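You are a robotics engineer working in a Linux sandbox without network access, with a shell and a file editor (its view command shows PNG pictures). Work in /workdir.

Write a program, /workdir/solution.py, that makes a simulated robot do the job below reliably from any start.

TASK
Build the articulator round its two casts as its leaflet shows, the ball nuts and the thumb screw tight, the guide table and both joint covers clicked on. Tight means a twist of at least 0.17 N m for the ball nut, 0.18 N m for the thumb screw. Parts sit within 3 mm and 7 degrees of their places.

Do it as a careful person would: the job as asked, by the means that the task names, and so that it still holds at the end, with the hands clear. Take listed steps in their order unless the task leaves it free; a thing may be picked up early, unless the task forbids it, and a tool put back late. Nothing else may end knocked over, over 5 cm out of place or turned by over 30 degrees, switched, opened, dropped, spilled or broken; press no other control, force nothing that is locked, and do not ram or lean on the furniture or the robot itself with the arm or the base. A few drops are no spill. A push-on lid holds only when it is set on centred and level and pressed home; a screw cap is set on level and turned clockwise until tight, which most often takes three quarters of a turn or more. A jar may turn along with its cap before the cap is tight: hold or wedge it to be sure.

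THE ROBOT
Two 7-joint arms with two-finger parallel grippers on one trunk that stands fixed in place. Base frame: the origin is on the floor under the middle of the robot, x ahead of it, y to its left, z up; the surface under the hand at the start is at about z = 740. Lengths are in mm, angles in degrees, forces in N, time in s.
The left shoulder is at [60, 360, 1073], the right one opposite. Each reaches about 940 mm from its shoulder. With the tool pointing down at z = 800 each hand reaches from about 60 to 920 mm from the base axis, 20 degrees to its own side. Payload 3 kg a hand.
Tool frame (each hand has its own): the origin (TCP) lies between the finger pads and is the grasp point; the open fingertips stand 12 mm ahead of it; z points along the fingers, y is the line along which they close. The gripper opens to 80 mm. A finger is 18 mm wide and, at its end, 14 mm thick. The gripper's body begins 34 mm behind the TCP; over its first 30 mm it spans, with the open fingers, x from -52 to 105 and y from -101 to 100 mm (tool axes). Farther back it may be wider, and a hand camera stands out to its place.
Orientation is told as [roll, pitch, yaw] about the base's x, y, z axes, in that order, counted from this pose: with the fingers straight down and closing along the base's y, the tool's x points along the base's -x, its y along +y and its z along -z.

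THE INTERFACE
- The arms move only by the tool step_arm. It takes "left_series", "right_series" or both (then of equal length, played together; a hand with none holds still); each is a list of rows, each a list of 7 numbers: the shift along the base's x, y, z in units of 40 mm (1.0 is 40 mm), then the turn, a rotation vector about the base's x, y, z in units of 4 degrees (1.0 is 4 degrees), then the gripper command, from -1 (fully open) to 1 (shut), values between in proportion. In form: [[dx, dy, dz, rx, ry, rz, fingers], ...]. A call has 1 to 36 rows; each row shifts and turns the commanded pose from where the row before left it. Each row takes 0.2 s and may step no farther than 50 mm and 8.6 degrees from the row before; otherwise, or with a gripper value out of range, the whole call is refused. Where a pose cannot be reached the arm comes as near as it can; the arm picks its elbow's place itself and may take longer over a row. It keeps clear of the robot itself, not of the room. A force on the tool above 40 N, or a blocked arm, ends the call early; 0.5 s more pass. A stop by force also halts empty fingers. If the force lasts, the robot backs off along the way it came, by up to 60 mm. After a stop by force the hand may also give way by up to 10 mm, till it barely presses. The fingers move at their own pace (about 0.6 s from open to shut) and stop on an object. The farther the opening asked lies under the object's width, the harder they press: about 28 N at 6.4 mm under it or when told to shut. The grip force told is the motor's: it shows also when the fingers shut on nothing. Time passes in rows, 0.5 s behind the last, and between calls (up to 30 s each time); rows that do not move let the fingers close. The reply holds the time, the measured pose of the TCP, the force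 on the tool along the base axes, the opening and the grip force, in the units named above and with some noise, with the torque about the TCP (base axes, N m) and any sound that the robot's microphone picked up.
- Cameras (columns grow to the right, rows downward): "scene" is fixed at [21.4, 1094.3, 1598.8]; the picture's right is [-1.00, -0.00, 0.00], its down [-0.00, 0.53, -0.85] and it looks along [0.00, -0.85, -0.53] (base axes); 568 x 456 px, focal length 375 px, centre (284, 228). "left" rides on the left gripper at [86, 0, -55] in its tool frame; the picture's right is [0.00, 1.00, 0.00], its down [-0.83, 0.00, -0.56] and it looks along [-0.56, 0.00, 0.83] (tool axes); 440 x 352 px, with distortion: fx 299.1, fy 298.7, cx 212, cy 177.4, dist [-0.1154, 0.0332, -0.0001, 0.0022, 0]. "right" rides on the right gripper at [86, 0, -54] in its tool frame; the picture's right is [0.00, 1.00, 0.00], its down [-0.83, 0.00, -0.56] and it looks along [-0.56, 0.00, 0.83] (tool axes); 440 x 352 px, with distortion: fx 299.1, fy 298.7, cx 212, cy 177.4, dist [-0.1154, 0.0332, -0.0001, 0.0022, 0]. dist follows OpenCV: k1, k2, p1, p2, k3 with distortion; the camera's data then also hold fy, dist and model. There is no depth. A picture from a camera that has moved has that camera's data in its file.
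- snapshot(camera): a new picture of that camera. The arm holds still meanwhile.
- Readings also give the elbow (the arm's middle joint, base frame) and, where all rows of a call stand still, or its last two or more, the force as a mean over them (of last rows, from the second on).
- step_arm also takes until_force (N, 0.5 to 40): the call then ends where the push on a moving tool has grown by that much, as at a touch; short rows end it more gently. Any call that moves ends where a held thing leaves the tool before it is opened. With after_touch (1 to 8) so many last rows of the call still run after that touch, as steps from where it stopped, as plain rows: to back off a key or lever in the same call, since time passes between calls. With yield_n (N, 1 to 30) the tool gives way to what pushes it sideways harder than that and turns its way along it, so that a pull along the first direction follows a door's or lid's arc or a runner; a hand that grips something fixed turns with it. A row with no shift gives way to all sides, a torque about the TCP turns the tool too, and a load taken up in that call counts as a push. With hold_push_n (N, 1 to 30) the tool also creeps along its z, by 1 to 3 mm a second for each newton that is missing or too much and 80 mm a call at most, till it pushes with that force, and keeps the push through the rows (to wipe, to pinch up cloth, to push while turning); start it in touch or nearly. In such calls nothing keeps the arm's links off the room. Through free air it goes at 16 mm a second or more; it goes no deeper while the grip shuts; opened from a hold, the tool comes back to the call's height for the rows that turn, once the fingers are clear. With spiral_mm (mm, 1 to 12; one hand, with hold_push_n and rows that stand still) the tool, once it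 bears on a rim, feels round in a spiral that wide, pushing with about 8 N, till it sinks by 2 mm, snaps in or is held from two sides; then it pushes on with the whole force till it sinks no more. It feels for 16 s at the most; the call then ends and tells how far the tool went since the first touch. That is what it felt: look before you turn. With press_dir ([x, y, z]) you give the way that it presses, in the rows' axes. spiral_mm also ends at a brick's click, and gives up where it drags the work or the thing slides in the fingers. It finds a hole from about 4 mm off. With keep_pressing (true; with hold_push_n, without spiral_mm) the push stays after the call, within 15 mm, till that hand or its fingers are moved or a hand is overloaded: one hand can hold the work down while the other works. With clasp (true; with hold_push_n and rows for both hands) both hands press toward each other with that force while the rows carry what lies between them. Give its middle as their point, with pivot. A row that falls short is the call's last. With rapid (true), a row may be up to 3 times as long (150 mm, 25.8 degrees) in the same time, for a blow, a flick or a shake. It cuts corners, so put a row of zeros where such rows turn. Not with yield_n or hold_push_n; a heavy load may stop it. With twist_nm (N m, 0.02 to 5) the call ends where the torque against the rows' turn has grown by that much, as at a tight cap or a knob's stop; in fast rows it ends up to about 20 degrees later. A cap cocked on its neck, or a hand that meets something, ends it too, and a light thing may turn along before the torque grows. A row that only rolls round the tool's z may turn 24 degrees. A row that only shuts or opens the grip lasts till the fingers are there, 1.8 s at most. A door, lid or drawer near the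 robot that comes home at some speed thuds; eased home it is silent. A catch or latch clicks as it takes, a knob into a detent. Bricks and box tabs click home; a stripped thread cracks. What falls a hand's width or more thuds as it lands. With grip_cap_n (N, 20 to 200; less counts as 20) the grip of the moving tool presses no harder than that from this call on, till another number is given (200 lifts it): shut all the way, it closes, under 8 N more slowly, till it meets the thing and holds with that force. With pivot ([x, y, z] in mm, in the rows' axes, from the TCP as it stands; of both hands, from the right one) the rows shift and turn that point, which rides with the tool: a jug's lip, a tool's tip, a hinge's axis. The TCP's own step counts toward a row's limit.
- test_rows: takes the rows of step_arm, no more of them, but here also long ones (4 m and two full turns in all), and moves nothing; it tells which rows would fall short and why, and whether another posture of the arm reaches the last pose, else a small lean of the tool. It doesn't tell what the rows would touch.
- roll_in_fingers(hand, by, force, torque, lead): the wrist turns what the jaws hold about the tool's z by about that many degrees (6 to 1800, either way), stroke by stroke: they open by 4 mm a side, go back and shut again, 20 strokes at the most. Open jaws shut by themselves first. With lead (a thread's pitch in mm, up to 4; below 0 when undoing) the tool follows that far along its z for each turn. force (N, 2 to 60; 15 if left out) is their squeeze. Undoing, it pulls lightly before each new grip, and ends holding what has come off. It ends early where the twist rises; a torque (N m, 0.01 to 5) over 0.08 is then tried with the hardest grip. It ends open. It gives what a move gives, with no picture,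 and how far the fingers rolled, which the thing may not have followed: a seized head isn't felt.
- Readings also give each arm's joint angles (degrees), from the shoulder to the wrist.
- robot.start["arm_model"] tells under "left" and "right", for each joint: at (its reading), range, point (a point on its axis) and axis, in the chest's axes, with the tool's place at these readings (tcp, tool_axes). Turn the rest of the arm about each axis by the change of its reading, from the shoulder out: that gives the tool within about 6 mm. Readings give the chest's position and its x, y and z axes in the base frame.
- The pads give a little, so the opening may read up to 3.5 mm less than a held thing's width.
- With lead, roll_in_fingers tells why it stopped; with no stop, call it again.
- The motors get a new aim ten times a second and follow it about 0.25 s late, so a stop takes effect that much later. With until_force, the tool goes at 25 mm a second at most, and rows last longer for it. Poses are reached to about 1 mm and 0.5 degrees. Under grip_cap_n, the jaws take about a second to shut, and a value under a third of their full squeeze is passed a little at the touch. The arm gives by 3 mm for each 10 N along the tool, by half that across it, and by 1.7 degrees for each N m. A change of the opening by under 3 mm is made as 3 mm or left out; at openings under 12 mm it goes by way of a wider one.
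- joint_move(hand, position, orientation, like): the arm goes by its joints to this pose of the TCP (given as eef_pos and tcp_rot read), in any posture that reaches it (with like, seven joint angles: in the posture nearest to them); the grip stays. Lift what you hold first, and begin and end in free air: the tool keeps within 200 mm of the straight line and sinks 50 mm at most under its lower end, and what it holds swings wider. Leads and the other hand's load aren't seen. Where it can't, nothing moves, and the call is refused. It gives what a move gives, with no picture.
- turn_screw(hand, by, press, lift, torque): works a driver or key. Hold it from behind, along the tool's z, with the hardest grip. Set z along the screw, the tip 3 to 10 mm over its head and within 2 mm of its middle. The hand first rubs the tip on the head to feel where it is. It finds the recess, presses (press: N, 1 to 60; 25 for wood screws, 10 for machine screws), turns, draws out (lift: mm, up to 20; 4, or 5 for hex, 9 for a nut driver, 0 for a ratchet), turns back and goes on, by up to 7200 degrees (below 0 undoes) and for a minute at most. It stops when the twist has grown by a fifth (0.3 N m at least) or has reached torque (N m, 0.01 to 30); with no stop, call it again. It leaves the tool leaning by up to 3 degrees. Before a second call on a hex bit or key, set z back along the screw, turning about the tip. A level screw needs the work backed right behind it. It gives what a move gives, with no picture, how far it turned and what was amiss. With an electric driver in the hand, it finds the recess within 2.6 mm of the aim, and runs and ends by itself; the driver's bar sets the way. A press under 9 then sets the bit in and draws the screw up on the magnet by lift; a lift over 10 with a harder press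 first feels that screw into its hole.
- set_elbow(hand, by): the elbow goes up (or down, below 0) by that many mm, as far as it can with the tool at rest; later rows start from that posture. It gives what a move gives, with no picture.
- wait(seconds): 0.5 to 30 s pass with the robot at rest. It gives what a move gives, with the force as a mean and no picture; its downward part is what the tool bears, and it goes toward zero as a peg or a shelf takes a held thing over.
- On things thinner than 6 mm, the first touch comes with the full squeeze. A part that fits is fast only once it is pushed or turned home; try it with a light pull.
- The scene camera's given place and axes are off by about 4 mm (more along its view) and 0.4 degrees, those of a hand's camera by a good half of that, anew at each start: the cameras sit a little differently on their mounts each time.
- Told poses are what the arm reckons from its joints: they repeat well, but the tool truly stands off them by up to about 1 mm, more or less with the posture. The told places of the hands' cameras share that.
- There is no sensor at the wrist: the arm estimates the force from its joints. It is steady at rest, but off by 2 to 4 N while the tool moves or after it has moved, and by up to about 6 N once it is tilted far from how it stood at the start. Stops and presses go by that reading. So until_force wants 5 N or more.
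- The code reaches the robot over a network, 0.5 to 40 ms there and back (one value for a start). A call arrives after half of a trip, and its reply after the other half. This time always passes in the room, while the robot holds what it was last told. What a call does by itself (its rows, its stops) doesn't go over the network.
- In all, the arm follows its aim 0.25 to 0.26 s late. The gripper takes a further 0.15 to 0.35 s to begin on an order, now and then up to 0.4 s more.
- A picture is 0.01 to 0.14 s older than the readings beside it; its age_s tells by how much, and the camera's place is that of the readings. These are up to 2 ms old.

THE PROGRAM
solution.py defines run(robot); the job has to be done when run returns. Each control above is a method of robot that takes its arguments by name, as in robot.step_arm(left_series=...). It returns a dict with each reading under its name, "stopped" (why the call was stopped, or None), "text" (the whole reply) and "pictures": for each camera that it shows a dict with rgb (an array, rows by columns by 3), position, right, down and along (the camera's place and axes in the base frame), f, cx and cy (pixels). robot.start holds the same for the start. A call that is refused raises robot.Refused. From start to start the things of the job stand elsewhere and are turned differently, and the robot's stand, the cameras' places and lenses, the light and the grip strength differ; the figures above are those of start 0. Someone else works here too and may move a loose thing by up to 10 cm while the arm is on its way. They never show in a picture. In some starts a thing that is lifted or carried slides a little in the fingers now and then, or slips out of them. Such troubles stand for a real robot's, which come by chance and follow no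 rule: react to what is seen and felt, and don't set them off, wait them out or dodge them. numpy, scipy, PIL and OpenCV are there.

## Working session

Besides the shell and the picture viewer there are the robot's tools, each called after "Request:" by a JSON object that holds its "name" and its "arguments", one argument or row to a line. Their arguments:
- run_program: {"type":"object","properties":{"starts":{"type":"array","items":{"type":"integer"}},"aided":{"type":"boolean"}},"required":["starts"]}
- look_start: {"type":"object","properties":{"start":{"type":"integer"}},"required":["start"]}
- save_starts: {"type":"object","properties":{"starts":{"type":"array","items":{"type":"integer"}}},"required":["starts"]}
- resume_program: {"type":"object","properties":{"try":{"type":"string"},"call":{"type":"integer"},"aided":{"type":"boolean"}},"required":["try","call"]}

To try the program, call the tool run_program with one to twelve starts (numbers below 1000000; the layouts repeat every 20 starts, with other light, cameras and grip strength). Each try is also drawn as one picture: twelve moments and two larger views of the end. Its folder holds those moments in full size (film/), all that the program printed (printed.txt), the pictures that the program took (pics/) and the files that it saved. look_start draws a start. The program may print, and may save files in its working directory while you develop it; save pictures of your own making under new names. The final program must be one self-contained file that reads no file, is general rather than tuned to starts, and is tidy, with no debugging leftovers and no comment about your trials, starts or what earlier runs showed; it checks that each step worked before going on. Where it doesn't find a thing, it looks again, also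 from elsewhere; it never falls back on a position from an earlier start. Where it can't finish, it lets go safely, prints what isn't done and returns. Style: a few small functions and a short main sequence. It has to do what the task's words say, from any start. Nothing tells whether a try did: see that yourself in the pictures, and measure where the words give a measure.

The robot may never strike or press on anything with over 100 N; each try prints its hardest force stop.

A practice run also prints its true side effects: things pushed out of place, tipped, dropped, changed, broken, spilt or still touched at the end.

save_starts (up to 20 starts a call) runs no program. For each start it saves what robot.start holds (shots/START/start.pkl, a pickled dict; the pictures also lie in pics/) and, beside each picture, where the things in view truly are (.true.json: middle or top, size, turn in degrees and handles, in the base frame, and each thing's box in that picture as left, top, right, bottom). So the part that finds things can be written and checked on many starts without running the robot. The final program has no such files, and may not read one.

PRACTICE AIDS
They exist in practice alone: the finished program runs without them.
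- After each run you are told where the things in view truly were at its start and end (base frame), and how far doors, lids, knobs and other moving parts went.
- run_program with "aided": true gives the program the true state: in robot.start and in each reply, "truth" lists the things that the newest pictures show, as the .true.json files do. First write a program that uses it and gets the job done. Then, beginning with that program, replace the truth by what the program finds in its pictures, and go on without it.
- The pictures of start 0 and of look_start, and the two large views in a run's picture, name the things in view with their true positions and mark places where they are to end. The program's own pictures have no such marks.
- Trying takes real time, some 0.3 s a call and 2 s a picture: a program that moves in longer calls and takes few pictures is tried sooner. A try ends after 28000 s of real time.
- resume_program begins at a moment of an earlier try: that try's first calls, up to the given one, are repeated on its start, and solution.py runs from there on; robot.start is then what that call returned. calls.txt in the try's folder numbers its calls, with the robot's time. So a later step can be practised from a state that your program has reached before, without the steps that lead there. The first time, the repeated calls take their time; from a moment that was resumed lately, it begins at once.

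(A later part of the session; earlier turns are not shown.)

```bash
cd /workdir && cat src/10_geometry.py src/20_parts.py src/25_kinds.py
```

```text
import itertools
from dataclasses import dataclass, replace
from functools import cached_property, lru_cache
from operator import itemgetter

import cv2
import numpy as np
from scipy import ndimage
from scipy.spatial import ConvexHull, cKDTree
from scipy.spatial.transform import Rotation

UP = np.array([0.0, 0.0, 1.0])


# ---------------------------------------------------------------- geometry

def frame(axes=np.eye(3), origin=(0, 0, 0)):
    pose = np.eye(4)
    pose[:3, :3], pose[:3, 3] = axes, origin
    return pose


def shift(x=0.0, y=0.0, z=0.0):
    return frame(origin=(x, y, z))


def turn(axis, degrees):
    i, j = {'x': (1, 2), 'y': (2, 0), 'z': (0, 1)}[axis]
    c, s = np.cos(np.radians(degrees)), np.sin(np.radians(degrees))
    pose = np.eye(4)
    pose[i, i], pose[i, j], pose[j, i], pose[j, j] = c, -s, s, c
    return pose


def inv(pose):
    return frame(pose[:3, :3].T, -pose[:3, :3].T @ pose[:3, 3])


def carry(pose, points):
    return np.asarray(points) @ pose[:3, :3].T + pose[:3, 3]


def norm(vectors):
    return np.linalg.norm(vectors, axis=-1)


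def unit(vectors):
    return vectors / np.maximum(norm(vectors), 1e-9)[..., None]


def moved(pose, step):
    """The pose after a step: a shift and a rotation vector (radians) about its origin."""
    return frame(Rotation.from_rotvec(step[3:]).as_matrix() @ pose[:3, :3], pose[:3, 3] + step[:3])


def step_between(start, end):
    spin = Rotation.from_matrix(end[:3, :3] @ start[:3, :3].T).as_rotvec()
    return np.r_[end[:3, 3] - start[:3, 3], spin]


def apart(one, other):
    """Distance in mm and angle in degrees between two poses."""
    step = step_between(one, other)
    return norm(step[:3]), np.degrees(norm(step[3:]))


def wrap(degrees, period=360):
    return (degrees + period / 2) % period - period / 2


def tilt_of(pose):
    return np.degrees(np.arccos(np.clip(pose[2, 2], -1, 1)))


def yaw_of(pose):
    return np.degrees(np.arctan2(pose[1, 0] - pose[0, 1], pose[0, 0] + pose[1, 1]))


def spun(pose, axis, degrees):
    """The pose turned about the upright through a point."""
    return shift(*axis) @ turn('z', degrees) @ inv(shift(*axis)) @ pose


def unspun(pose, like):
    """The pose of a round thing, turned about its own axis to be most like another."""
    return pose @ turn('z', yaw_of(inv(pose) @ like))


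def raised(pose, height):
    return shift(z=max(height - pose[2, 3], 0)) @ pose


def at_height(outline, z):
    return np.c_[outline, np.full(len(outline), float(z))]


def circle(radius, centre=(0, 0), count=24):
    angles = np.arange(count) * 2 * np.pi / count
    return np.c_[np.cos(angles), np.sin(angles)] * radius + centre


def mirrored(half):
    """A closed outline from its right half, which runs from front to rear."""
    half = np.array(half, float)
    return np.r_[half, half[::-1] * (-1, 1)]


def rounded_bar(half_length, front, rear, radius):
    arc = circle(radius, count=12)
    return mirrored(np.r_[arc[[9, 10, 11, 0]] + (half_length - radius, front + radius),
                          arc[:4] + (half_length - radius, rear - radius)])


def along(path, spacing):
    """Evenly spread points of a polyline, and its direction at each."""
    legs = np.diff(path, axis=0)
    ends = np.cumsum(norm(legs))
    count = max(int(ends[-1] / spacing), 2)
    runs = (np.arange(count) + 0.5) * ends[-1] / count
    leg = np.searchsorted(ends, runs)
    ways = unit(legs[leg])
    return path[leg + 1] - ways * (ends[leg] - runs)[:, None], ways


class Shape:
    """A rigid body as convex solids, with the edges by which a camera sees it."""

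    def __init__(self, spacing=1.5):
        self.spacing = spacing
        self.solids, self.corners, self.balls = [], [], []
        self.edges = np.zeros((0, 7))   # point, direction, weight
        self.flanks = np.zeros((0, 5))  # point on a cylinder's axis, radius, weight

    def solid(self, corners):
        self.corners.append(np.array(corners, float))
        self.solids.append(np.unique(ConvexHull(corners).equations.round(5), axis=0))
        return self

    def box(self, xs, ys, zs):
        return self.solid(list(itertools.product(xs, ys, zs)))

    def edge(self, path, weight=1.0):
        if weight:
            points, ways = along(np.array(path, float), self.spacing)
            self.edges = np.r_[self.edges, np.c_[points, ways, np.full(len(ways), weight)]]
        return self

    def loop(self, outline, z, weight=1.0):
        return self.edge(at_height(np.r_[outline, outline[:1]], z), weight)

    def prism(self, outline, low, high, weights=(0.5, 1.0)):
        self.loop(outline, low, weights[0]).loop(outline, high, weights[1])
        return self.solid(np.r_[at_height(outline, low), at_height(outline, high)])

    def ring(self, radius, z, centre=(0, 0), weight=1.0):
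        return self.loop(circle(radius, centre, 120), z, weight)

    def cylinder(self, radius, low, high, centre=(0, 0), weights=(1.0, 1.0, 1.0), tip=None):
        """A cylinder or cone; the weights are those of its lower rim, flanks and upper rim."""
        tip = tip or radius
        self.ring(radius, low, centre, weights[0]).ring(tip, high, centre, weights[2])
        if weights[1]:
            axis, _ = along(np.array([(*centre, low), (*centre, high)], float), self.spacing)
            radii = np.interp(axis[:, 2], (low, high), (radius, tip))
            self.flanks = np.r_[self.flanks, np.c_[axis, radii, np.full(len(axis), weights[1])]]
        return self.solid(np.r_[at_height(circle(radius, centre), low), at_height(circle(tip, centre), high)])

    def ball(self, radius, z):
        self.balls.append((radius, z))
        ways = np.array([w for w in itertools.product((-1, 0, 1), repeat=3) if any(w)], float)
        return self.solid(unit(ways) * radius + (0, 0, z))

    def join(self, other, offset):
        for corners in other.corners:
            self.solid(corners + offset)
        self.edges = np.r_[self.edges, other.edges + np.r_[offset, 0, 0, 0, 0]]
        self.flanks = np.r_[self.flanks, other.flanks + np.r_[offset, 0, 0]]
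        return self

    def welded(self):
        """Drops the edges along which two of the solids join flush."""
        points, ways = self.edges[:, :3], self.edges[:, 3:6]
        outside = points + np.cross(ways, UP) * 0.7
        seam = (self.distance(outside) < 0.05) & (self.edges[:, 6] <= 1)
        self.edges = self.edges[~seam]
        return self

    @cached_property
    def bounds(self):
        corners = np.concatenate(self.corners)
        return np.array([corners.min(0), corners.max(0)])

    @cached_property
    def middle(self):
        return self.bounds.mean(0)

    @cached_property
    def radius(self):
        return norm(np.concatenate(self.corners) - self.middle).max()

    @cached_property
    def core(self):
        """Points spread evenly through the body."""
        points = np.random.default_rng(0).uniform(*self.bounds, (8000, 3))
        return points[self.distance(points) < -1][:400]

    @cached_property
    def skin(self):
        """Points a few millimetres apart all over the body's surface."""
        step, points = 2.5 * self.spacing, list(self.corners)
        for corners in self.corners:
            for triangle in corners[ConvexHull(corners).simplices]:
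                count = int(norm(triangle - np.roll(triangle, 1, 0)).max() / step) + 1
                i, j = np.triu_indices(count + 1)
                points.append(np.c_[i, j - i, count - j] @ triangle / count)
        points = np.concatenate(points)
        return points[np.unique(points // step, axis=0, return_index=True)[1]]

    def heights(self, pose):
        """The heights of the body's lowest and highest points."""
        heights = carry(pose, np.concatenate(self.corners))[:, 2]
        return heights.min(), heights.max()

    def distance(self, points):
        """A lower bound of the points' distances from the body; negative inside."""
        return np.min([(points @ planes[:, :3].T + planes[:, 3]).max(1) for planes in self.solids], axis=0)

    def hides(self, points, eye):
        hidden = np.zeros(len(points), bool)
        for planes in self.solids:
            start = points @ planes[:, :3].T + planes[:, 3] + 0.25
            rate = (eye - points) @ planes[:, :3].T + 1e-9
            cross = -start / rate
            enter = np.where(rate < 0, cross, 0).max(1).clip(0)
            hidden |= enter < np.where(rate > 0, cross, 1).min(1)
        return hidden

    def contour(self, eye):
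        """The edges and silhouette lines that show from a viewpoint."""
        view = eye[:2] - self.flanks[:, :2]
        spread = np.arccos(np.minimum(self.flanks[:, 3] / np.maximum(norm(view), 1e-6), 1))
        steep = norm(view) / np.maximum(norm(eye - self.flanks[:, :3]), 1e-6)
        lines = [self.edges]
        for side in (-1, 1):
            angle = np.arctan2(view[:, 1], view[:, 0]) + side * spread
            points = self.flanks[:, :3] + at_height(np.c_[np.cos(angle), np.sin(angle)], 0) * self.flanks[:, 3:4]
            lines.append(np.c_[points, np.tile(UP * side, (len(points), 1)), self.flanks[:, 4] * steep])
        for radius, z in self.balls:
            sight = unit(eye - (0, 0, z))
            across = unit(np.cross(sight, (0.6, 0.8, 0.01)))
            spokes = circle(1) @ np.array([across, np.cross(sight, across)])
            lines.append(np.c_[spokes * radius + (0, 0, z), np.cross(sight, spokes), np.full(len(spokes), 0.5)])
        lines = np.concatenate(lines)
        return lines, ~self.hides(lines[:, :3], eye)


# ---------------------------------------------------------------- the parts' shapes
# A part's axes are those it has when built in: z up from its underside, y toward the posts.

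POSTS = [(-55, 60), (55, 60)]
FRONT_HOLE = (0, -72)
FRAME_PEGS = [(0, -16), (0, 16)]
CAST_PEGS = [(-14, 0), (14, 0)]
CAST_BASE = mirrored([(1, -30.5), (19.7, -24.8), (29, -8.4), (34.3, 20.2), (29.9, 28.8)])
WAX_OUTER = np.array([(0, -27.2), (7, -26.2), (14, -23.4), (22.1, -17), (26.5, -10), (29.2, -2), (33.2, 10), (35.3, 25.7)])
WAX_INNER = np.array([(0, -13.9), (3.5, -13.6), (7, -12.7), (10, -9.5), (12.1, -5), (14.2, 1), (16.1, 12), (18.8, 27.3)])


def drilled(shape, radius, z, centres, weight=2):
    for centre in centres:
        shape.ring(radius, z, centre, weight)
    return shape


def pegged(shape, z):
    for centre in CAST_PEGS:
        shape.cylinder(4.3, z, z + 5.4, centre, (0.4, 1, 1), tip=2.85)
    return shape


def toothed(shape, low, high):
    arch = mirrored([(0, -22), (11, -19), (20, -8), (27, 21)])
    for pair in (0, 1, 2, 4, 5, 6):
        shape.prism(np.r_[circle(4.5, arch[pair], 6), circle(4.5, arch[pair + 1], 6)], low, high, (0, 0))
    return shape


def lower_frame_shape():
    nose = mirrored([(11, -89.7), (17.2, -88), (21.8, -82), (36, -19.5), (36, 50)])
    shape = Shape(2).prism(rounded_bar(69, 44.8, 75, 5.2), 0, 16.4).prism(nose, 0, 16.4).welded()
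    for post, peg in zip(POSTS, FRAME_PEGS):
        shape.cylinder(2.8, 16.4, 102, post, (0, 0.7, 0.5)).cylinder(2.8, 16.4, 21.7, peg, (0.3, 0.3, 0.3), tip=2.5)
    return drilled(shape, 4.4, 16.4, [FRONT_HOLE])


def upper_frame_shape():
    nose = mirrored([(7, -87.5), (14.5, -84), (17.7, -76), (22.2, 50)])
    shape = Shape(2).prism(rounded_bar(69, 45.8, 73.8, 5.3), 0, 9.7).prism(nose, 0, 9.7).welded()
    return drilled(drilled(shape, 4.4, 9.7, [FRONT_HOLE, (0, 0)]), 6.4, 9.7, POSTS)


def crossbar_shape():
    return drilled(Shape(2).prism(rounded_bar(67.1, -11.1, 11.1, 7.4), 0, 9.8), 3.9, 9.8, [(-55, 0), (55, 0)])


def lower_plate_shape():
    return pegged(drilled(Shape().cylinder(28.7, 0, 8.6), 3.2, 8.6, FRAME_PEGS), 8.6)


def upper_plate_shape():
    return drilled(Shape().cylinder(28.7, 0, 8.6), 4.6, 8.6, CAST_PEGS + [(0, 0)])


def lower_cast_shape():
    return toothed(Shape().cylinder(27.4, 0, 11, weights=(1, 0.5, 0)).prism(CAST_BASE, 11, 22.4, (1, 0.6)), 22, 33.5)


def upper_cast_shape():
    shape = Shape().cylinder(27.7, 23.9, 32.3).prism(CAST_BASE, 10.9, 22.6, (0.4, 1))
    return toothed(pegged(shape, 32.3), 0.5, 11)


def wax_shape():
    shape = Shape()
    for side in ((1, 1), (-1, 1)):
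        outer, inner = WAX_OUTER * side, WAX_INNER * side
        for path, z in itertools.product((outer, inner), (0, 8.7)):
            shape.edge(at_height(path, z))
        shape.edge(at_height([outer[-1], inner[-1]], 5.6))
        for k in range(len(outer) - 1):
            shape.prism(np.r_[outer[k:k + 2], inner[k:k + 2]], 0, 8.7, (0, 0))
    return shape


def guide_shape():
    return Shape().cylinder(14.9, 9.5, 18.6).cylinder(4, 0, 9.5, weights=(0, 0, 0))


def pillar_shape():
    return Shape().cylinder(8.5, 0, 65.7).ring(4.1, 65.7, weight=0.5)


def nut_shape():
    return Shape().cylinder(12.4, 0, 10.6).ball(5.5, 17.9)


def pin_shape():
    return Shape().cylinder(7.4, 105, 119.2).cylinder(2.9, 0, 105, weights=(0, 0.5, 0))


def screw_shape():
    shape = Shape().cylinder(13.9, 25.2, 36).cylinder(7, 18, 25.2, weights=(0.3, 0.3, 0))
    return shape.cylinder(3, 0.9, 18, weights=(0.3, 1, 0.3))


def cover_shape():
    return Shape().cylinder(12, 0, 12.9)


def rack_shape():
    shape = Shape(2).prism(rounded_bar(66, -24, 24, 2), 0, 25.5)
    for x in (-50, 0, 50):
        shape.cylinder(3, 25.5, 46, (x, 0), (0, 0, 0))
    return shape


# ---------------------------------------------------------------- the kinds of things

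BENCH = 740.0
# Colours as multiples of the bench's grey.
STEEL, WHITE, BLACK = (1.15, 1.15, 1.18), (1.42, 1.38, 1.34), (0.25, 0.25, 0.25)
RED, PINK, BLUE = (1.1, 0.36, 0.33), (1.11, 0.54, 0.6), (0.33, 0.54, 0.88)
YELLOW, MINT, TEAL = (1.19, 0.98, 0.48), (0.86, 1.02, 0.89), (0.34, 0.8, 0.78)
BRASS, WOOD, MAT = (0.91, 0.76, 0.45), (0.9, 0.7, 0.46), (0.29, 0.49, 0.41)


@dataclass(eq=False)
class Kind:
    name: str
    shape: Shape
    colours: list
    period: int = 0         # the turn about z after which it is the same again; 0 if it is round
    holds: tuple = ()       # where to pinch it: x, y, z, the tool's yaw, how far back the TCP stays, the width
    entry: float = 8        # how far above its seat it begins to meet the other parts
    rests: tuple = ((0, 0),)  # the ways it can lie, the usual one first: its turn about x and its height above the bench
    squeeze: float = 200    # the hardest grip that it bears
    proud: float = 0        # how far above its seat it rests until it is screwed or clicked home


LOWER_FRAME = Kind('lower frame', lower_frame_shape(), [STEEL], 360)
UPPER_FRAME = Kind('upper frame', upper_frame_shape(), [STEEL], 360,
                   [(0, 18, 5, 90, 8.5, 42), (0, 2, 5, 90, 8.5, 41), (0, 32, 5, 90, 8.5, 43)], 13)
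CROSSBAR = Kind('crossbar', crossbar_shape(), [STEEL], 180, [(x, 0, 5, 0, 8.5, 22) for x in (24, -24, 30, -30, 0, 12, -12)], 20)
LOWER_PLATE = Kind('blue plate', lower_plate_shape(), [BLUE], 180, [(0, 0, 5, yaw, 8.5, 57.5) for yaw in range(0, 180, 15)])
UPPER_PLATE = Kind('red plate', upper_plate_shape(), [RED], 180, LOWER_PLATE.holds)
LOWER_CAST = Kind('lower cast', lower_cast_shape(), [YELLOW], 360, [(0, 5, 16, 90, 3, 66), (0, -0.8, 16, 0, 3, 59.5)])
UPPER_CAST = Kind('upper cast', upper_cast_shape(), [WHITE, MINT], 360,
                  [(0, 0, 28, yaw, 8.8, 55.5) for yaw in (0, 90, 10, -10, 20, -20)])
# The wax cracks if it is squeezed across its arch, so it is taken by its wall.
WAX_WALL = [(22.8, 4, 76), (20.7, -3, 72), (24.8, 12, 79), (18.3, -9.3, 61), (15.5, -13.6, 50), (11.5, -17, 36),
            (7.5, -19.2, 22), (3.5, -20.2, 10), (0, -20.5, 0)]
WAX = Kind('wax bite', wax_shape(), [PINK], 360,
           [(side * x, y, 5, side * yaw, 8, 16) for x, y, yaw in WAX_WALL for side in (1, -1)], squeeze=20)
GUIDE = Kind('guide table', guide_shape(), [WHITE], 0, [(0, 0, 14, 0, 8.5, 30)], 10,
             [(0, 0), (0, 10), (40, 0), (93, 0), (180, 0)], proud=1.2)
PILLAR = Kind('pillar', pillar_shape(), [BLACK], 0, [(0, 0, 58, 0, 6, 17), (0, 0, 20, 0, 5, 17)], 86,
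              [(0, 26), (0, 0), (90, 0)])
NUT = Kind('ball nut', nut_shape(), [BRASS], 0, [(0, 0, 6, 0, 9, 25)], 10, [(0, 0), (90, 0), (127, 0)], proud=5.8)
PIN = Kind('incisal pin', pin_shape(), [RED], 0, [(0, 0, 111, 0, 3, 15), (0, 0, 70, 0, 8, 6)], 88, [(0, 4), (88, 0)])
SCREW = Kind('thumb screw', screw_shape(), [BLACK], 0, [(0, 0, 31, 0, 3, 28), (0, 0, 7, 0, 3, 6), (0, 0, 4, 0, 3, 6)], 18,
             list(itertools.product((180, 65, 93), (0, 10))), proud=6)
COVER = Kind('joint cover', cover_shape(), [TEAL], 0, [(0, 0, 7, 0, 7.5, 24)], 4, [(0, 0), (90, 0)], proud=1.3)
RACK = Kind('pillar rack', rack_shape(), [WOOD], 180)
THREADED, CLICKED = (NUT, SCREW), (GUIDE, COVER)

# The leaflet's order, with each part's seat in the lower frame's axes.
LEAFLET = [(LOWER_PLATE, (0, 0, 17)), (GUIDE, (*FRONT_HOLE, 8)), (LOWER_CAST, (0, 0, 26)), (WAX, (0, -0.8, 57)),
           (UPPER_CAST, (0, 0, 62.4)), (UPPER_PLATE, (0, 0, 95.4)), *[(PILLAR, (*post, 17)) for post in POSTS],
           (CROSSBAR, (0, 60, 83)), *[(NUT, (*post, 93)) for post in POSTS], (UPPER_FRAME, (0, 0, 104.4)),
           (PIN, (*FRONT_HOLE, 27)), (SCREW, (0, 0, 96.4)), *[(COVER, (*post, 115)) for post in POSTS]]
```

```bash
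cd /workdir && cat src/30_vision.py src/35_search.py
```

```text
# ---------------------------------------------------------------- seeing

OPPONENT = np.array([[0.33, 0.34, 0.33], [0.9, -0.9, 0.0], [0.45, 0.45, -0.9]], np.float32)
ON_BENCH = (30, 30, 0.01, 0.01, 0.01, 30)  # how far a fit may go: mm along and degrees about x, y, z
IN_HAND = (10, 1, 10, 0.05, 20, 0.05)
IN_GROOVE = (0.1, 0.1, 10, 0.01, 0.01, 0.01)
FREE = (30, 30, 30, 30, 30, 30)


class Picture:
    """A hand camera's picture, white-balanced on the grey in it."""

    def __init__(self, data, tool, mount, fingers):
        self.data, self.tool, self.pose, self.fingers = data, tool, tool @ mount, fingers
        self.focal = np.array([data['f'], data.get('fy', data['f'])])
        self.centre = np.array([data['cx'], data['cy']])
        self.dist = np.array(data.get('dist', np.zeros(5)), float)
        rgb = np.asarray(data['rgb'], np.float32)
        self.size = np.array(rgb.shape[1::-1])
        some = rgb[::4, ::4].reshape(-1, 3)
        grey = some[(np.ptp(some, axis=1) < 0.25 * some.max(1)) & (some.max(1) > 0.5 * np.percentile(some, 90))]
        self.rgb = cv2.GaussianBlur(rgb / np.median(grey if len(grey) > 50 else some + 1, axis=0), (0, 0), 0.6)

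    def project(self, points):
        """The pixels of points, and which of them lie in the picture."""
        local = carry(inv(self.pose), points)
        depth = np.maximum(local[..., 2], 1)
        x, y = local[..., 0] / depth, local[..., 1] / depth
        r2 = np.minimum(x * x + y * y, 2)
        k1, k2, p1, p2, k3 = self.dist
        gain = 1 + r2 * (k1 + r2 * (k2 + r2 * k3))
        pixels = np.stack([x * gain + 2 * p1 * x * y + p2 * (r2 + 2 * x * x),
                           y * gain + 2 * p2 * x * y + p1 * (r2 + 2 * y * y)], -1) * self.focal + self.centre
        return pixels, (r2 < 2) & (depth > 1) & (pixels > 2).all(-1) & (pixels < self.size - 3).all(-1)

    def shows(self, points, others=()):
        """Which points are in the picture and not behind the fingers or other things."""
        eye = self.pose[:3, 3]
        seen = self.project(points)[1]
        for shape, pose in [(self.fingers, self.tool)] * bool(self.fingers) + list(others):
            local, local_eye = carry(inv(pose), points), carry(inv(pose), eye)
            near = seen & (norm(np.cross(unit(local - local_eye), shape.middle - local_eye)) < shape.radius)
            if near.any():
                seen[near] = ~shape.hides(local[near], local_eye)
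        return seen

    def mask(self, things=()):
        """A picture that is 0 where the fingers or the things are and 1 elsewhere."""
        mask = np.ones(self.rgb.shape[:2], np.uint8)
        for shape, pose in [(self.fingers, self.tool), *things]:
            for corners in shape.corners:
                pixels, inside = self.project(carry(pose, corners))
                if inside.any():
                    cv2.fillConvexPoly(mask, cv2.convexHull(pixels.round().astype(np.int32)), 0)
        return cv2.erode(mask, np.ones((7, 7), np.uint8))

    def contour(self, shape, pose, others=()):
        lines, open_ = shape.contour(carry(inv(pose), self.pose[:3, 3]))
        lines = lines[open_]
        return lines[self.shows(carry(pose, lines[:, :3]), others)]

    def contrasts(self, lines, pose, reach):
        """Edge contrast at half-pixel steps across the lines; also their pixels and normals."""
        points = carry(pose, lines[:, :3])
        pixels = self.project(points)[0]
        ways = unit(self.project(points + 0.1 * lines[:, 3:6] @ pose[:3, :3].T)[0] - pixels)
        normals = ways[:, ::-1] * (1, -1)
        across = np.arange(-reach - 1, reach + 1.1, 0.5)
        grid = pixels[:, None] + across[:, None] * normals[:, None]
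        profile = sum(sample(self.rgb, grid + k * ways[:, None]) for k in (-1, 0, 1)) @ OPPONENT.T / 3
        return norm(profile[:, 2:] - profile[:, :-2]), pixels, normals

    def match(self, lines, pose, reach):
        """For each point of the lines: the nearest strong edge's pixel, the normal, and a weight."""
        contrast, pixels, normals = self.contrasts(lines, pose, reach)
        before, middle, after = contrast[:, :-2], contrast[:, 1:-1], contrast[:, 2:]
        across = np.arange(-reach, reach + 0.1, 0.5)
        worth = np.where((middle >= before) & (middle > after), clarity(middle), 0)
        best = np.arange(len(lines)), (worth * np.exp(-(across / reach) ** 2)).argmax(1)
        bend = np.minimum((before - 2 * middle + after)[best], -1e-6)
        offset = across[best[1]] + np.clip(0.25 * (before - after)[best] / bend, -0.5, 0.5)
        return pixels + offset[:, None] * normals, normals, worth[best] * lines[:, 6]


def sample(image, pixels):
    pixels = pixels.astype(np.float32)
    return cv2.remap(image, pixels[..., 0], pixels[..., 1], cv2.INTER_CUBIC, borderMode=cv2.BORDER_REPLICATE)


def clarity(contrast):
    return contrast ** 2 / (contrast ** 2 + 0.05 ** 2)


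def edge_equations(picture, lines, pose, reach):
    """Weighted offsets of the seen edges from the lines, their rates of change with a shift, and the points."""
    found, normals, weights = picture.match(lines, pose, reach)
    points = carry(pose, lines[:, :3])
    pixels = picture.project(points + np.r_[np.zeros((1, 3)), 0.01 * np.eye(3)][:, None])[0]
    offsets = ((found - pixels[0]) * normals).sum(1)
    rates = ((pixels[1:] - pixels[0]) * normals).sum(2).T / 0.01
    weights = np.sqrt(weights) / (1 + (2.5 * offsets / reach) ** 2)
    return offsets * weights, rates * weights[:, None], points


def stiffness(freedom):
    return np.diag(1 / np.r_[freedom[:3], np.radians(freedom[3:])] ** 2)


def fit(shape, pose, pictures, freedom=ON_BENCH, others=(), pivot=None):
    """Moves a shape, along and about the axes of a pivot, until its contour lies on the pictures' edges."""
    start = pivot = shift(*pose[:3, 3]) if pivot is None else pivot
    offset = inv(pivot) @ pose
    basis = np.kron(np.eye(2), pivot[:3, :3])
    prior = basis @ stiffness(freedom) @ basis.T
    for count, reach in enumerate((7, 4, 3, 2, 1.5, 1.5)):
        if count % 2 == 0:
            contours = [picture.contour(shape, pivot @ offset, others) for picture in pictures]
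        left, right = prior.copy(), prior @ step_between(pivot, start)
        for picture, lines in zip(pictures, contours):
            if len(lines):
                offsets, rates, points = edge_equations(picture, lines, pivot @ offset, reach)
                rows = np.c_[rates, np.cross(points - pivot[:3, 3], rates)]
                left += rows.T @ rows
                right += rows.T @ offsets
        pivot = moved(pivot, np.linalg.solve(left, right))
    return pivot @ offset


def support(shape, pose, pictures, others=()):
    """The share of a shape's contour that lies on edges in the pictures."""
    found, total = 0.0, 10.0
    for picture in pictures:
        lines = picture.contour(shape, pose, others)
        if len(lines):
            pixels, _, weights = picture.match(lines, pose, 2)
            offsets = norm(pixels - picture.project(carry(pose, lines[:, :3]))[0])
            slack = 0.8 + 80 / norm(picture.pose[:3, 3] - pose[:3, 3])
            found += weights @ np.exp(-(offsets / slack) ** 2)
            total += lines[:, 6].sum()
    return found / total


def best_fit(shape, guesses, pictures, freedom, others=(), pivot=None):
    """The support and the pose of the best of the fits from several guesses."""
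    poses = [fit(shape, guess, pictures, freedom, others, pivot) for guess in guesses]
    return max(((support(shape, pose, pictures, others), pose) for pose in poses), key=itemgetter(0))


def swing(shape, pose, axis, picture, others):
    """By how many degrees a shape stands turned about an upright axis from a pose; 0 unless that shows clearly."""
    lines, yaws = picture.contour(shape, pose, others), np.arange(-20, 20.1, 0.5)
    if len(lines) < 10:
        return 0
    merits = [picture.match(lines, spun(pose, axis, yaw), 1)[2].sum() for yaw in yaws]
    merits = ndimage.gaussian_filter1d(merits, 1.5)
    return yaws[merits.argmax()] * (merits.max() > 1.3 * np.median(merits))


# ---------------------------------------------------------------- searching

CELL = 2.0
CREDIBLE, CERTAIN = 0.22, 0.45


def likeness(rgb, colours):
    """From 0 to 1: how well pixels match one of the colours, in light or shade."""
    value = rgb.mean(-1).clip(0.02)
    hue = rgb / value[..., None]
    best = 0
    for colour in np.float32(colours):
        tint = colour / colour.mean()
        slack = 0.04 + 0.02 / colour.mean() + 0.2 * norm(tint - 1)
        shade = np.log(value / colour.mean()) / (0.3 + 0.05 / colour.mean() + 0.5 * norm(tint - 1))
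        best = np.maximum(best, 1 / (1 + (((hue - tint) ** 2).sum(-1) / slack ** 2 + shade ** 2) ** 2))
    return best


def colour_share(colours, points, pictures, others):
    shares = [likeness(sample(picture.rgb, picture.project(points[None])[0])[0], colours)[picture.shows(points, others)]
              for picture in pictures]
    return sum(map(np.sum, shares)) / (sum(map(len, shares)) + 2)


def credit(kind, pose, pictures, others=()):
    """How well the pictures bear out a thing: its edges show, and its colour fills it but not its surroundings."""
    shape = kind.shape
    filled = colour_share(kind.colours, carry(pose, shape.core[:60]), pictures, others)
    if likeness(np.ones(3), kind.colours) < 0.1:
        around = at_height(circle(shape.radius + 2), 0) + carry(pose, shape.middle)
        filled *= (1 - colour_share(kind.colours, around, pictures, others)) ** 2
    return support(shape, pose, pictures, others) * np.sqrt(filled)


def refit(kind, pose, pictures, others):
    """Fits a thing, also from guesses shifted and turned around its pose, since its outline may partly match at a wrong one."""
    def best(guesses):
        return best_fit(kind.shape, guesses, pictures, ON_BENCH, others)
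    plain_merit, plain = best([pose])
    pose = best([plain, *(shift(*offset) @ pose for offset in circle(3, count=6))])[1]
    yaws = np.arange(-2, 3) * min(480 / kind.shape.radius, 15) if kind.period or abs(pose[2, 2]) < 0.99 else [0]
    merit, pose = best([spun(pose, carry(pose, kind.shape.middle), yaw) for yaw in yaws])
    return pose if merit > 1.08 * plain_merit else plain


def settle(shape, pose, pictures, others=(), floor=BENCH):
    """Fits a thing as it is thought to lie, unless the pictures clearly show it tipped or at another height."""
    (flat_merit, flat), (free_merit, free) = (best_fit(shape, [pose], pictures, freedom, others) for freedom in (ON_BENCH, FREE))
    alike = tilt_of(inv(flat) @ free) < 6 and -4 < (carry(free, shape.middle) - carry(flat, shape.middle))[2] < 2.5
    clear = len(pictures) > 1 and free_merit > 1.1 * flat_merit + 0.04 and shape.heights(free)[0] > floor - 3
    return free if clear and not alike else flat


def overlaps(shape, pose, things):
    points = carry(pose, shape.core[:100])
    return any(np.mean(other.distance(carry(inv(place), points)) < 0) > 0.3 for other, place in things)


def best_views(pictures, point, count=5):
    showing = [picture for picture in pictures if picture.shows(point[None])[0]]
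    return sorted(showing, key=lambda picture: norm(picture.pose[:3, 3] - point))[:count]


def resting(shape, tilt, floor):
    pose = turn('x', tilt)
    return shift(z=BENCH + floor - shape.heights(pose)[0]) @ pose


def attitudes(kind, pose):
    """Yields the ways in which a round thing could lie where it is."""
    heart, floor = kind.shape.core.mean(0), kind.shape.heights(pose)[0] - BENCH
    for tilt in sorted({tilt for tilt, _ in kind.rests}):
        for yaw in range(0, 360, 20 if tilt % 180 else 360):
            guess = turn('z', yaw) @ resting(kind.shape, tilt, floor * (floor > 4))
            yield shift(*(carry(pose, heart) - carry(guess, heart))[:2]) @ guess


def layers(lines, pose):
    """The lines of a thing, or of a tall one the few groups of them that lie at about the same height."""
    heights = carry(pose, lines[:, :3])[:, 2] - BENCH
    if heights.std() < 20:
        return [lines]
    groups = [lines[heights // 10 == band] for band in np.unique(heights // 10)]
    return sorted(groups, key=lambda group: group[:, 6].sum())[-3:]


def peaks(score, count):
    """The cells of a map's highest peaks."""
    score = score.copy()
    for _ in range(count):
        column, row = cv2.minMaxLoc(score)[3]
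        cv2.circle(score, (column, row), 5, 0, -1)
        yield row, column


class Overview:
    """Pictures merged into maps of a part of the bench, as seen from above."""

    def __init__(self, pictures, low, high):
        self.pictures, self.levels = pictures, {}
        axes = [np.arange(a, b, CELL, np.float32) for a, b in zip(low, high)]
        self.grid = np.stack(np.meshgrid(*axes, indexing='ij'), -1)
        self.masks = [picture.mask() for picture in pictures]

    def flatten(self, picture, image, height):
        """An image laid onto the level plane at a height, and where on that plane it shows anything."""
        coarse = cv2.resize(self.grid, None, fx=0.25, fy=0.25, interpolation=cv2.INTER_AREA)
        pixels, inside = picture.project(np.dstack([coarse, np.full(coarse.shape[:2], height)]))
        fine = cv2.resize(np.dstack([pixels, inside]).astype(np.float32), self.grid.shape[1::-1])
        flat = cv2.remap(image, fine[..., 0], fine[..., 1], cv2.INTER_LINEAR)
        return flat[..., :-1], flat[..., -1] * fine[..., 2] > 0.99

    def level(self, height):
        """The edges at a height, as vectors of their doubled direction, and the colours there."""
        if height not in self.levels:
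            edges, colours, count = 0, 0, 0
            for picture, mask in zip(self.pictures, self.masks):
                rgb, seen = self.flatten(picture, np.dstack([cv2.GaussianBlur(picture.rgb, (0, 0), 0.7), mask]), height)
                slopes = np.gradient(cv2.transform(rgb, OPPONENT), axis=(0, 1))
                doubled = (slopes[0] + 1j * slopes[1]) ** 2 @ np.ones(3, np.complex64)
                edges += seen * doubled / (abs(doubled) + 0.04 ** 2)
                colours += seen[..., None] * rgb
                count += seen.astype(np.float32)
            edges, colours = edges / (count + 0.3), colours / count.clip(1)[..., None]
            self.levels[height] = np.dstack([edges.real, edges.imag, colours]).astype(np.float16)
        return np.dsplit(self.levels[height].astype(np.float32), [2])

    def scores(self, kind, lines, poses):
        """Yields for each pose a map of how well some level lines of a thing and its colour match."""
        shape, weights = kind.shape, lines[:, 6]
        edges, colours = self.level(5 * round(np.average(carry(poses[0], lines[:, :3])[:, 2], weights=weights) / 5))
        maps = np.dstack([edges, likeness(colours, kind.colours)])
        half = int(shape.radius / CELL) + 3
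        maps = np.pad(cv2.GaussianBlur(maps, (0, 0), 0.6), ((half, half), (half, half), (0, 0)))
        for pose in poses:
            doubled = -(lines[:, 3:6] @ pose[:2, :3].T @ (1, 1j)) ** 2 * weights
            pattern = np.zeros((2 * half + 1, 2 * half + 1, 3), np.float32)
            for spots, values in ((lines[:, :3], np.c_[doubled.real, doubled.imag, 0 * weights]),
                                  (shape.core, (0, 0, 0.5 * weights.sum() / len(shape.core)))):
                np.add.at(pattern, tuple((carry(pose, spots)[:, :2] / CELL + half).round().astype(int).T), values)
            yield cv2.matchTemplate(maps, pattern, cv2.TM_CCORR)

    def guesses(self, kind, rest, count):
        """The poses, turned and shifted from a resting pose, at which a thing fits the maps best."""
        shape = kind.shape
        rest = shift(*-carry(rest, shape.middle)[:2]) @ rest
        lines, open_ = shape.contour(carry(inv(rest), (0, 0, BENCH + 500)))
        period = (kind.period if abs(rest[2, 2]) > 0.99 else 360) or 1
        yaws = np.arange(0, period, min(300 / shape.radius, 12))
        poses = [turn('z', yaw) @ rest for yaw in yaws]
        scores = map(sum, zip(*(self.scores(kind, layer, poses) for layer in layers(lines[open_], rest))))
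        matches = [(score[cell], self.grid[cell], yaw) for yaw, score in zip(yaws, scores) for cell in peaks(score, count)]
        found, near = [], max(shape.radius - 60, 10)
        for _, spot, yaw in sorted(matches, key=itemgetter(0), reverse=True):
            if all(norm(spot - other) > near or abs(wrap(yaw - turned, period)) >= 25 for other, turned in found[:count]):
                found.append((spot, yaw))
        return [shift(*spot) @ turn('z', yaw) @ rest for spot, yaw in found[:count]]

    def find(self, kind, known, possible, enough):
        """The credit and the pose of the most credible thing of a kind that isn't one of the known things."""
        best = 0, None
        for tilt, floor in kind.rests:
            for guess in filter(possible, self.guesses(kind, resting(kind.shape, tilt, floor), 5)):
                views = best_views(self.pictures, carry(guess, kind.shape.middle))
                pose = settle(kind.shape, guess, views, known)
                if not overlaps(kind.shape, pose, known):
                    best = max(best, (credit(kind, pose, views, known), pose), key=itemgetter(0))
            if best[0] > enough:
                break
        return best

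    @cached_property
    def leaflet_foot(self):
        """For each column of the maps: the x at which the leaflets' warm white paper begins, or infinity."""
        colours = self.level(BENCH)[1]
        value = colours.mean(-1).clip(0.02)
        warmth = (colours[..., 0] - colours[..., 2]) / value
        paper = (warmth > 0.035) & (warmth < 0.2) & (value > 0.85)
        paper = ndimage.binary_opening(ndimage.binary_closing(paper, np.ones((3, 9))), np.ones((2, 40)))
        foot = ndimage.median_filter(np.where(paper, self.grid[..., 0], np.inf).min(0), 31)
        return np.where(abs(foot - min(np.median(foot), 2000)) < 45, foot, np.inf)

    def leaflets(self):
        """Points all over the leaflets' faces, which lean away from the robot, and over their sides."""
        foot, there = at_height(np.c_[self.leaflet_foot, self.grid[0, :, 1]], BENCH), np.isfinite(self.leaflet_foot)
        ends = foot[there & ~ndimage.binary_erosion(there)]
        return np.concatenate([foot[there][::3] + (0.53 * z, 0, z) for z in range(0, 270, 6)]
                              + [ends + (x, 0, z) for z in range(0, 270, 6) for x in np.arange(0.53 * z, 190, 12)])

    def clutter(self, known):
        """Points that fill the low things on the bench other than the known ones: no picture sees the bench through them."""
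        images = []
        for picture in self.pictures:
            value = picture.rgb.mean(-1)
            bare = (value > 0.42) & (np.ptp(picture.rgb, axis=-1) < 0.2 * value) | (likeness(picture.rgb, [MAT]) > 0.2)
            images.append(np.dstack([bare, picture.mask(known)]))
        points, filled = [], True
        for height in BENCH + np.array([5, 12, 19, 26, 34]):
            flats = (self.flatten(picture, np.float32(image), height) for picture, image in zip(self.pictures, images))
            sights, bare_sights = sum(np.array([seen, bare[..., 0] * seen]) for bare, seen in flats)
            filled &= (sights > 0) & (bare_sights < 0.5)
            filled = ndimage.binary_opening(filled, np.ones((3, 3)))
            points.append(at_height(self.grid[::2, ::2][filled[::2, ::2]], height))
        return np.concatenate(points)
```

```bash
cd /workdir && cat src/40_arm.py src/50_bench.py
```

```text
# ---------------------------------------------------------------- the arms

DOWN = frame(np.diag([-1.0, 1.0, -1.0]))
WIDE = 80.0
WRIST = 207.0
REACH = 710.0
LIMB_RADIUS = 65.0
EASY_POSTURE = [-45, -23, 0, 152, 0, 51, -45]


class Setback(Exception):
    """A step did not go as planned. It may name a thing that has to be looked for."""

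    def __init__(self, reason, missing=None):
        super().__init__(reason)
        self.missing = missing


class Replan(Setback):
    """Nothing is missing, but a thing lies otherwise than it seemed."""


@lru_cache(maxsize=None)
def finger_shape(opening):
    shape = Shape(3)
    for side in (-1, 1):
        shape.box((-10, 10), (side * (opening / 2 - 0.5), side * (opening / 2 + 15)), (-8, 11.5))
        shape.solid([(x, side * (opening / 2 + y), z) for x in (-12, 12) for y, z in ((6, -6), (17, -5), (14, -37), (28, -37))])
    return shape


@lru_cache(maxsize=None)
def hand_shape(opening):
    """Fingers, body, the box at its side, the camera, its stalk, and the wrist."""
    shape = Shape(3).join(finger_shape(opening), np.zeros(3))
    shape.solid([(side * x, y, z) for side in (-1, 1) for y in (-103, 103) for x, z in ((20, -34), (30, -100), (25, -130))])
    shape.box((-53, -20), (-20, 20), (-88, -43))
    shape.solid([(x, y, z) for y in (-15, 15) for x, z in ((73, -61), (97, -45), (114, -69), (90, -86))])
    shape.solid([(x, y, z) for y in (-6, 6) for x, z in ((25, -83), (25, -99), (85, -60), (85, -76))])
    return shape.prism(circle(47, count=12), -260, -98, (0, 0))


def pad_edges():
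    """The dark finger pads' outline as the hand's camera sees it, with the gripper wide open."""
    shape = Shape(1)
    for side in ((1, 1, 1), (1, -1, 1)):
        for line in ([(8.7, 48.5, 9.88), (8.7, 41.2, 9.7)], [(8.7, 49.46, 8.5), (8.7, 49.51, -2.8)],
                     [(7, 49.4, -4.36), (-7, 48.43, -5.35)], [(-8.7, 47.5, -5.45), (-8.7, 41.3, -5.26)]):
            shape.edge(np.array(line) * side)
    return shape


def lean_of(pose):
    """The rotation vector that takes a tool from pointing straight down to its direction."""
    axis = np.cross(-UP, pose[:3, 2])
    return unit(axis) * np.arctan2(norm(axis), -pose[2, 2])


def heading_of(pose):
    return yaw_of(moved(pose, np.r_[0, 0, 0, -lean_of(pose)]) @ DOWN)


def tool_pose(origin, heading, lean=(0, 0, 0)):
    return moved(turn('z', heading) @ DOWN, np.r_[origin, lean])


class Arm:
    def __init__(self, robot, side):
        self.robot, self.side, self.sign = robot, side, 1 if side == 'left' else -1
        self.reply, self.opening = robot.start, WIDE
        self.aim, self.goal, self.readings, self.troubles = self.pose, self.pose, 3, []
        self.other, self.held, self.grip, self.snaps, self.cramped = None, None, None, 0, False
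        self.rest = tool_pose((330, 640 * self.sign, 1010), 0)
        self.shoulder = np.add(robot.start['chest position'], robot.start['arm_model'][side]['point'][0])
        data = robot.start['pictures'][side]
        axes = Rotation.from_matrix(np.c_[data['right'], data['down'], data['along']]).as_matrix()
        self.mount = inv(self.pose) @ frame(axes, data['position'])

    def reading(self, name):
        return np.array(self.reply[f'{self.side}_{name}'])

    @property
    def pose(self):
        axes = Rotation.from_euler('xyz', self.reading('tcp_rot'), degrees=True).as_matrix()
        return frame(axes, self.reading('eef_pos')) @ DOWN

    @property
    def width(self):
        return float(self.reading('grip_width'))

    @property
    def parked(self):
        return apart(self.aim, self.rest)[0] < 20

    @property
    def windup(self):
        return abs(self.reading('joint angles')[2])

    def look(self):
        data = self.robot.snapshot(camera=self.side)['pictures'][self.side]
        return Picture(data, self.pose, self.mount, finger_shape(round(self.width)))

    def calibrate(self, pictures):
        """Finds how the camera sits on its mount from where the open finger pads show in the pictures' mean."""
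        rgb = sum(np.float32(picture.data['rgb']) for picture in pictures) / len(pictures)
        mean, pads = Picture({**pictures[0].data, 'rgb': rgb}, np.eye(4), self.mount, None), pad_edges()
        across = np.arange(-7, 7.1, 0.5)
        steps = np.array(list(itertools.product(across, across, range(-14, 15)))) @ self.mount[:3, :3].T
        slope = norm(np.stack(np.gradient(cv2.GaussianBlur(mean.rgb.mean(-1), (0, 0), 1)), -1))
        best = np.argmax([np.sqrt(sample(slope, mean.project(pads.edges[::2, :3] + some[:, None])[0]).clip(0)).sum(1)
                          for some in np.split(steps, len(across))])
        seen = fit(pads, shift(*steps[best]), [mean], (9, 9, 9, 0.01, 0.01, 1), pivot=frame(self.mount[:3, :3]))
        self.mount = inv(seen) @ self.mount
        for picture in pictures:
            picture.pose = picture.tool @ self.mount

    def wrist(self, pose):
        """The wrist's place, counted from the shoulder."""
        return pose[:3, 3] - WRIST * pose[:3, 2] - self.shoulder

    def stretch(self, pose):
        """How far the arm reaches out for a pose, or for the same pose lifted clear of the bench."""
        out = (self.wrist(pose) + np.outer((0, max(BENCH + 255 - pose[2, 3], 0)), UP)) @ pose[:3, :3]
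        return np.hypot(out[:, 2], norm(out[:, :2]) - 88).max()

    def forearm(self, pose):
        """Roughly the forearm's direction."""
        return 0.6 * self.wrist(pose) - UP * np.sqrt(max(326 ** 2 - (0.45 * self.stretch(pose)) ** 2, 0))

    def forearm_end(self, pose):
        """The middle of the joint that stands out beside the wrist."""
        axis = pose[:3, 2]
        return pose[:3, 3] - WRIST * axis + 88 * unit(np.cross(axis, np.cross(axis, self.forearm(pose))))

    def middle(self, pose):
        """The heading at which the wrist is in the middle of its range."""
        x, y, _ = Rotation.from_rotvec(-lean_of(pose)).apply(self.forearm(pose))
        return np.degrees(np.arctan2(y, x)) - 45 * self.sign

    def heading(self, pose):
        """The tool's heading, counted through the turns that the wrist allows."""
        middle = self.middle(pose)
        return middle + wrap(heading_of(pose) - middle)

    def strain(self, pose):
        """A cost that grows toward the arm's limits and where it has had trouble, and is infinite beyond the limits."""
        stretch, twist = self.stretch(pose), abs(wrap(heading_of(pose) - self.middle(pose)))
        fold = max(370 - norm(self.wrist(pose)[:2]), 0)
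        if stretch > REACH or twist > 150 or fold > 60:
            return np.inf
        trouble = sum(1 + (np.vdot(pose[:3, :3], goal[:3, :3]) > 2.5) for goal in self.troubles if norm((pose - goal)[:2, 3]) < 25)
        return 0.01 * max(stretch - 620, 0) + (twist / 150) ** 2 + 0.05 * fold + 2.5 * trouble

    def in_reach(self, pose):
        """The pose, drawn toward the shoulder as far as that is needed."""
        inward = unit((self.shoulder - pose[:3, 3])[:2])
        return shift(*inward * 1.1 * max(self.stretch(pose) - REACH, 0)) @ pose

    def line(self, start, end, stride=45.0):
        """The poses from start to end, a row apart and slowing down at both ends."""
        first, last = (np.r_[pose[:3, 3], self.heading(pose), lean_of(pose)] for pose in (start, end))
        change = last - first
        rows = max(norm(change[:3]) / stride, (abs(change[3]) + np.degrees(norm(change[4:]))) / 8.3)
        pace = np.r_[0.4, np.ones(int(rows)), 0.45, 0.15]
        states = first + np.outer(np.cumsum(pace) / pace.sum(), change)
        return [self.in_reach(tool_pose(state[:3], state[3], state[4:])) for state in states[:-1]] + [end]

    def follow(self, poses, **options):
        """Moves through the poses, one a row. Returns why it stopped early, or None."""
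        for first in range(0, len(poses), 36):
            chunk = poses[first:first + 36]
            steps = [step_between(a, b) for a, b in zip([self.aim] + chunk, chunk)]
            rows = [np.r_[step[:3] / 40, np.degrees(step[3:]) / 4, 1 - 2 * self.opening / WIDE].tolist() for step in steps]
            try:
                self.reply = self.robot.step_arm(**{f'{self.side}_series': rows}, **options)
            except self.robot.Refused as refusal:
                raise Setback(f'a move was refused ({refusal})') from refusal
            self.aim = chunk[-1]
            self.snaps += 'snap' in self.reply['text']
            short = 'out of reach' in self.reply['text']
            self.cramped |= short
            stopped = self.reply['stopped'] or short and 'a place was out of reach'
            if stopped or 'hold_push_n' in options:
                self.reckon(afresh=True)
                if stopped and 'asked' not in stopped and 'spiral_mm' not in options:
                    raise Setback(stopped)
                return stopped

    def reckon(self, afresh=False):
        """The commanded pose isn't told, so it is estimated as a running mean of the readings."""
        self.readings = 1 if afresh else min(self.readings + 1, 5)
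        self.aim = moved(self.aim, step_between(self.aim, self.pose) / self.readings)

    def move(self, *goals, stride=45.0, **options):
        """Moves in straight lines; down among the things on the bench slowly, so that an unforeseen touch stays gentle."""
        legs = [self.line(start, end, min(stride, 11) if end[2, 3] < min(start[2, 3] - 5, BENCH + 200) else stride)
                for start, end in zip((self.aim, *goals), goals)]
        self.goal = goals[-1]
        stopped = self.follow(sum(legs, []), **options)
        if not options:
            self.reckon()
        return stopped

    def unwind(self):
        """Brings a parked arm whose shoulder has wound itself up back into an easy posture."""
        try:
            self.reply = self.robot.joint_move(hand=self.side, position=self.rest[:3, 3].tolist(), orientation=[0, 0, 0],
                                               like=EASY_POSTURE)
        except self.robot.Refused as refusal:
            print(f'The {self.side} arm keeps its posture ({refusal}).')
        self.cramped = False
        self.reckon(afresh=True)

    def set_fingers(self, opening, force=200):
        self.opening = float(np.clip(opening, 0, WIDE))
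        self.follow([self.aim], grip_cap_n=force)
        return self.width


# ---------------------------------------------------------------- what is known of the bench

@dataclass(eq=False)
class Part:
    kind: Kind
    seat: np.ndarray = None
    pose: np.ndarray = None
    built: bool = False
    attached: bool = False  # whether it has been started on its thread

    @property
    def centre(self):
        return carry(self.pose, self.kind.shape.middle)


def all_turns(pose, period):
    return [pose @ turn('z', yaw) for yaw in range(0, 360, period or 15)]


@lru_cache(maxsize=4)
def assembled(parts):
    """The parts in their seats, as one thing."""
    shape = Shape()
    for part in parts:
        shape.join(part.kind.shape, part.seat[:3, 3])
    return Kind('articulator', shape, list({colour for part in parts for colour in part.kind.colours}), 360)


class Bench:
    def __init__(self, arms):
        self.arms = arms   # the one at work comes first
        self.gauge = None  # the arm whose camera last measured the lower frame
        self.base = Part(LOWER_FRAME, np.eye(4), built=True)
        self.parts = [Part(kind, shift(*seat)) for kind, seat in LEAFLET]
        self.things = [Part(RACK), self.base, *self.parts]
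        self.scenery = np.zeros((0, 3))
        self.back = (0,), (np.inf,)

    @property
    def built(self):
        return tuple(thing for thing in self.things if thing.built)

    def others(self, *parts):
        return [(thing.kind.shape, thing.pose) for thing in self.things if thing not in parts and thing.pose is not None]

    def obstacles(self, *parts):
        return np.concatenate([self.scenery] + [carry(pose, shape.skin) for shape, pose in self.others(*parts)])

    def obstacles_to_come(self, part):
        """What will stand about when it is the part's turn."""
        earlier = self.parts[:self.parts.index(part)]
        built = [carry(self.base.pose @ other.seat, other.kind.shape.skin) for other in earlier]
        return np.concatenate([self.obstacles(part, *earlier), *built])

    def note(self, part, pose):
        """Takes down a part's pose. What is built goes along with the lower frame."""
        for thing in self.parts:
            if part is self.base and thing.built:
                thing.pose = pose @ inv(part.pose) @ thing.pose
        part.pose = pose

    def before_leaflets(self, pose):
        ys, xs = self.back
        return pose[0, 3] < xs[abs(np.subtract(ys, pose[1, 3])).argmin()] - 2

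    def search(self, overview, part):
        """Looks for a part in an overview; for one that has gone astray also on the articulator. Returns whether it shows."""
        things, kind = self.built if part is self.base else (part,), part.kind
        if part is self.base:
            kind = assembled(things)
        elif part.pose is not None and norm((part.centre - self.base.centre)[:2]) < 200:
            floors = {17, part.seat[2, 3], *(thing.kind.shape.heights(thing.seat)[1] for thing in self.built[-5:])}
            kind = replace(kind, rests=[*kind.rests, *itertools.product({tilt for tilt, _ in kind.rests}, floors)])
        merit, pose = overview.find(kind, self.others(*things), self.before_leaflets, CERTAIN if part.pose is None else 1)
        if merit > CREDIBLE:
            self.note(part, pose)
        return merit > CREDIBLE

    def chart(self, pictures):
        """Finds the leaflets, the parts that aren't built in yet, and what else stands about."""
        overview = Overview(pictures, (200, -704), (1000, 576))
        self.back = overview.grid[0, :, 1], overview.leaflet_foot
        wanted = [thing for thing in self.things if thing is self.base or not thing.built]
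        for thing in wanted:
            thing.pose = thing.pose if thing.built else None
        for thing in sorted(wanted, key=lambda thing: -thing.kind.shape.radius):
            self.search(overview, thing)
        self.scenery = np.r_[overview.leaflets(), overview.clutter(self.others())]

    def neighbours(self, part, within):
        """The other loose parts that lie within a distance of a part."""
        loose = [other for other in self.parts if other is not part and other.pose is not None and not other.built]
        return [other for other in loose
                if part.kind.shape.distance(carry(inv(part.pose) @ other.pose, other.kind.shape.skin)).min() < within]

    def misfit(self, part):
        """How far a part is from its seat, in mm and in degrees."""
        error, period = inv(self.base.pose @ part.seat) @ part.pose, part.kind.period
        middle = part.kind.shape.middle
        return norm(carry(error, middle) - middle), np.hypot(tilt_of(error), wrap(yaw_of(error), period) if period else 0)

    def sits(self, part):
        """Whether a part is in its seat, or on its way down its thread or catch."""
        distance, angle = self.misfit(part)
        return distance < 13 if part.attached else distance < np.hypot(2.7, part.kind.proud) and angle < 7

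    def seats(self, part):
        return all_turns(self.base.pose @ part.seat @ shift(z=part.kind.proud), part.kind.period)

    def spare_places(self, part):
        """Poses at which a part can be put aside, with room all round and in easy reach of both arms."""
        if part.kind is PIN:  # it stands only in its rack
            return all_turns(part.pose, 0)
        spots = np.array(list(itertools.product(range(380, 580, 15), range(-330, 391, 15))))
        room = cKDTree(self.obstacles(part)[:, :2]).query(spots)[0] - part.kind.shape.radius
        too_far = np.max([norm(spots - arm.shoulder[:2]) - 750 for arm in self.arms], axis=0).clip(0)
        spot = spots[np.argmax(np.minimum(room, 70) - too_far - 0.05 * norm(spots - part.centre[:2]))]
        return all_turns(shift(*spot) @ resting(part.kind.shape, part.kind.rests[0][0], 0), 15)
```

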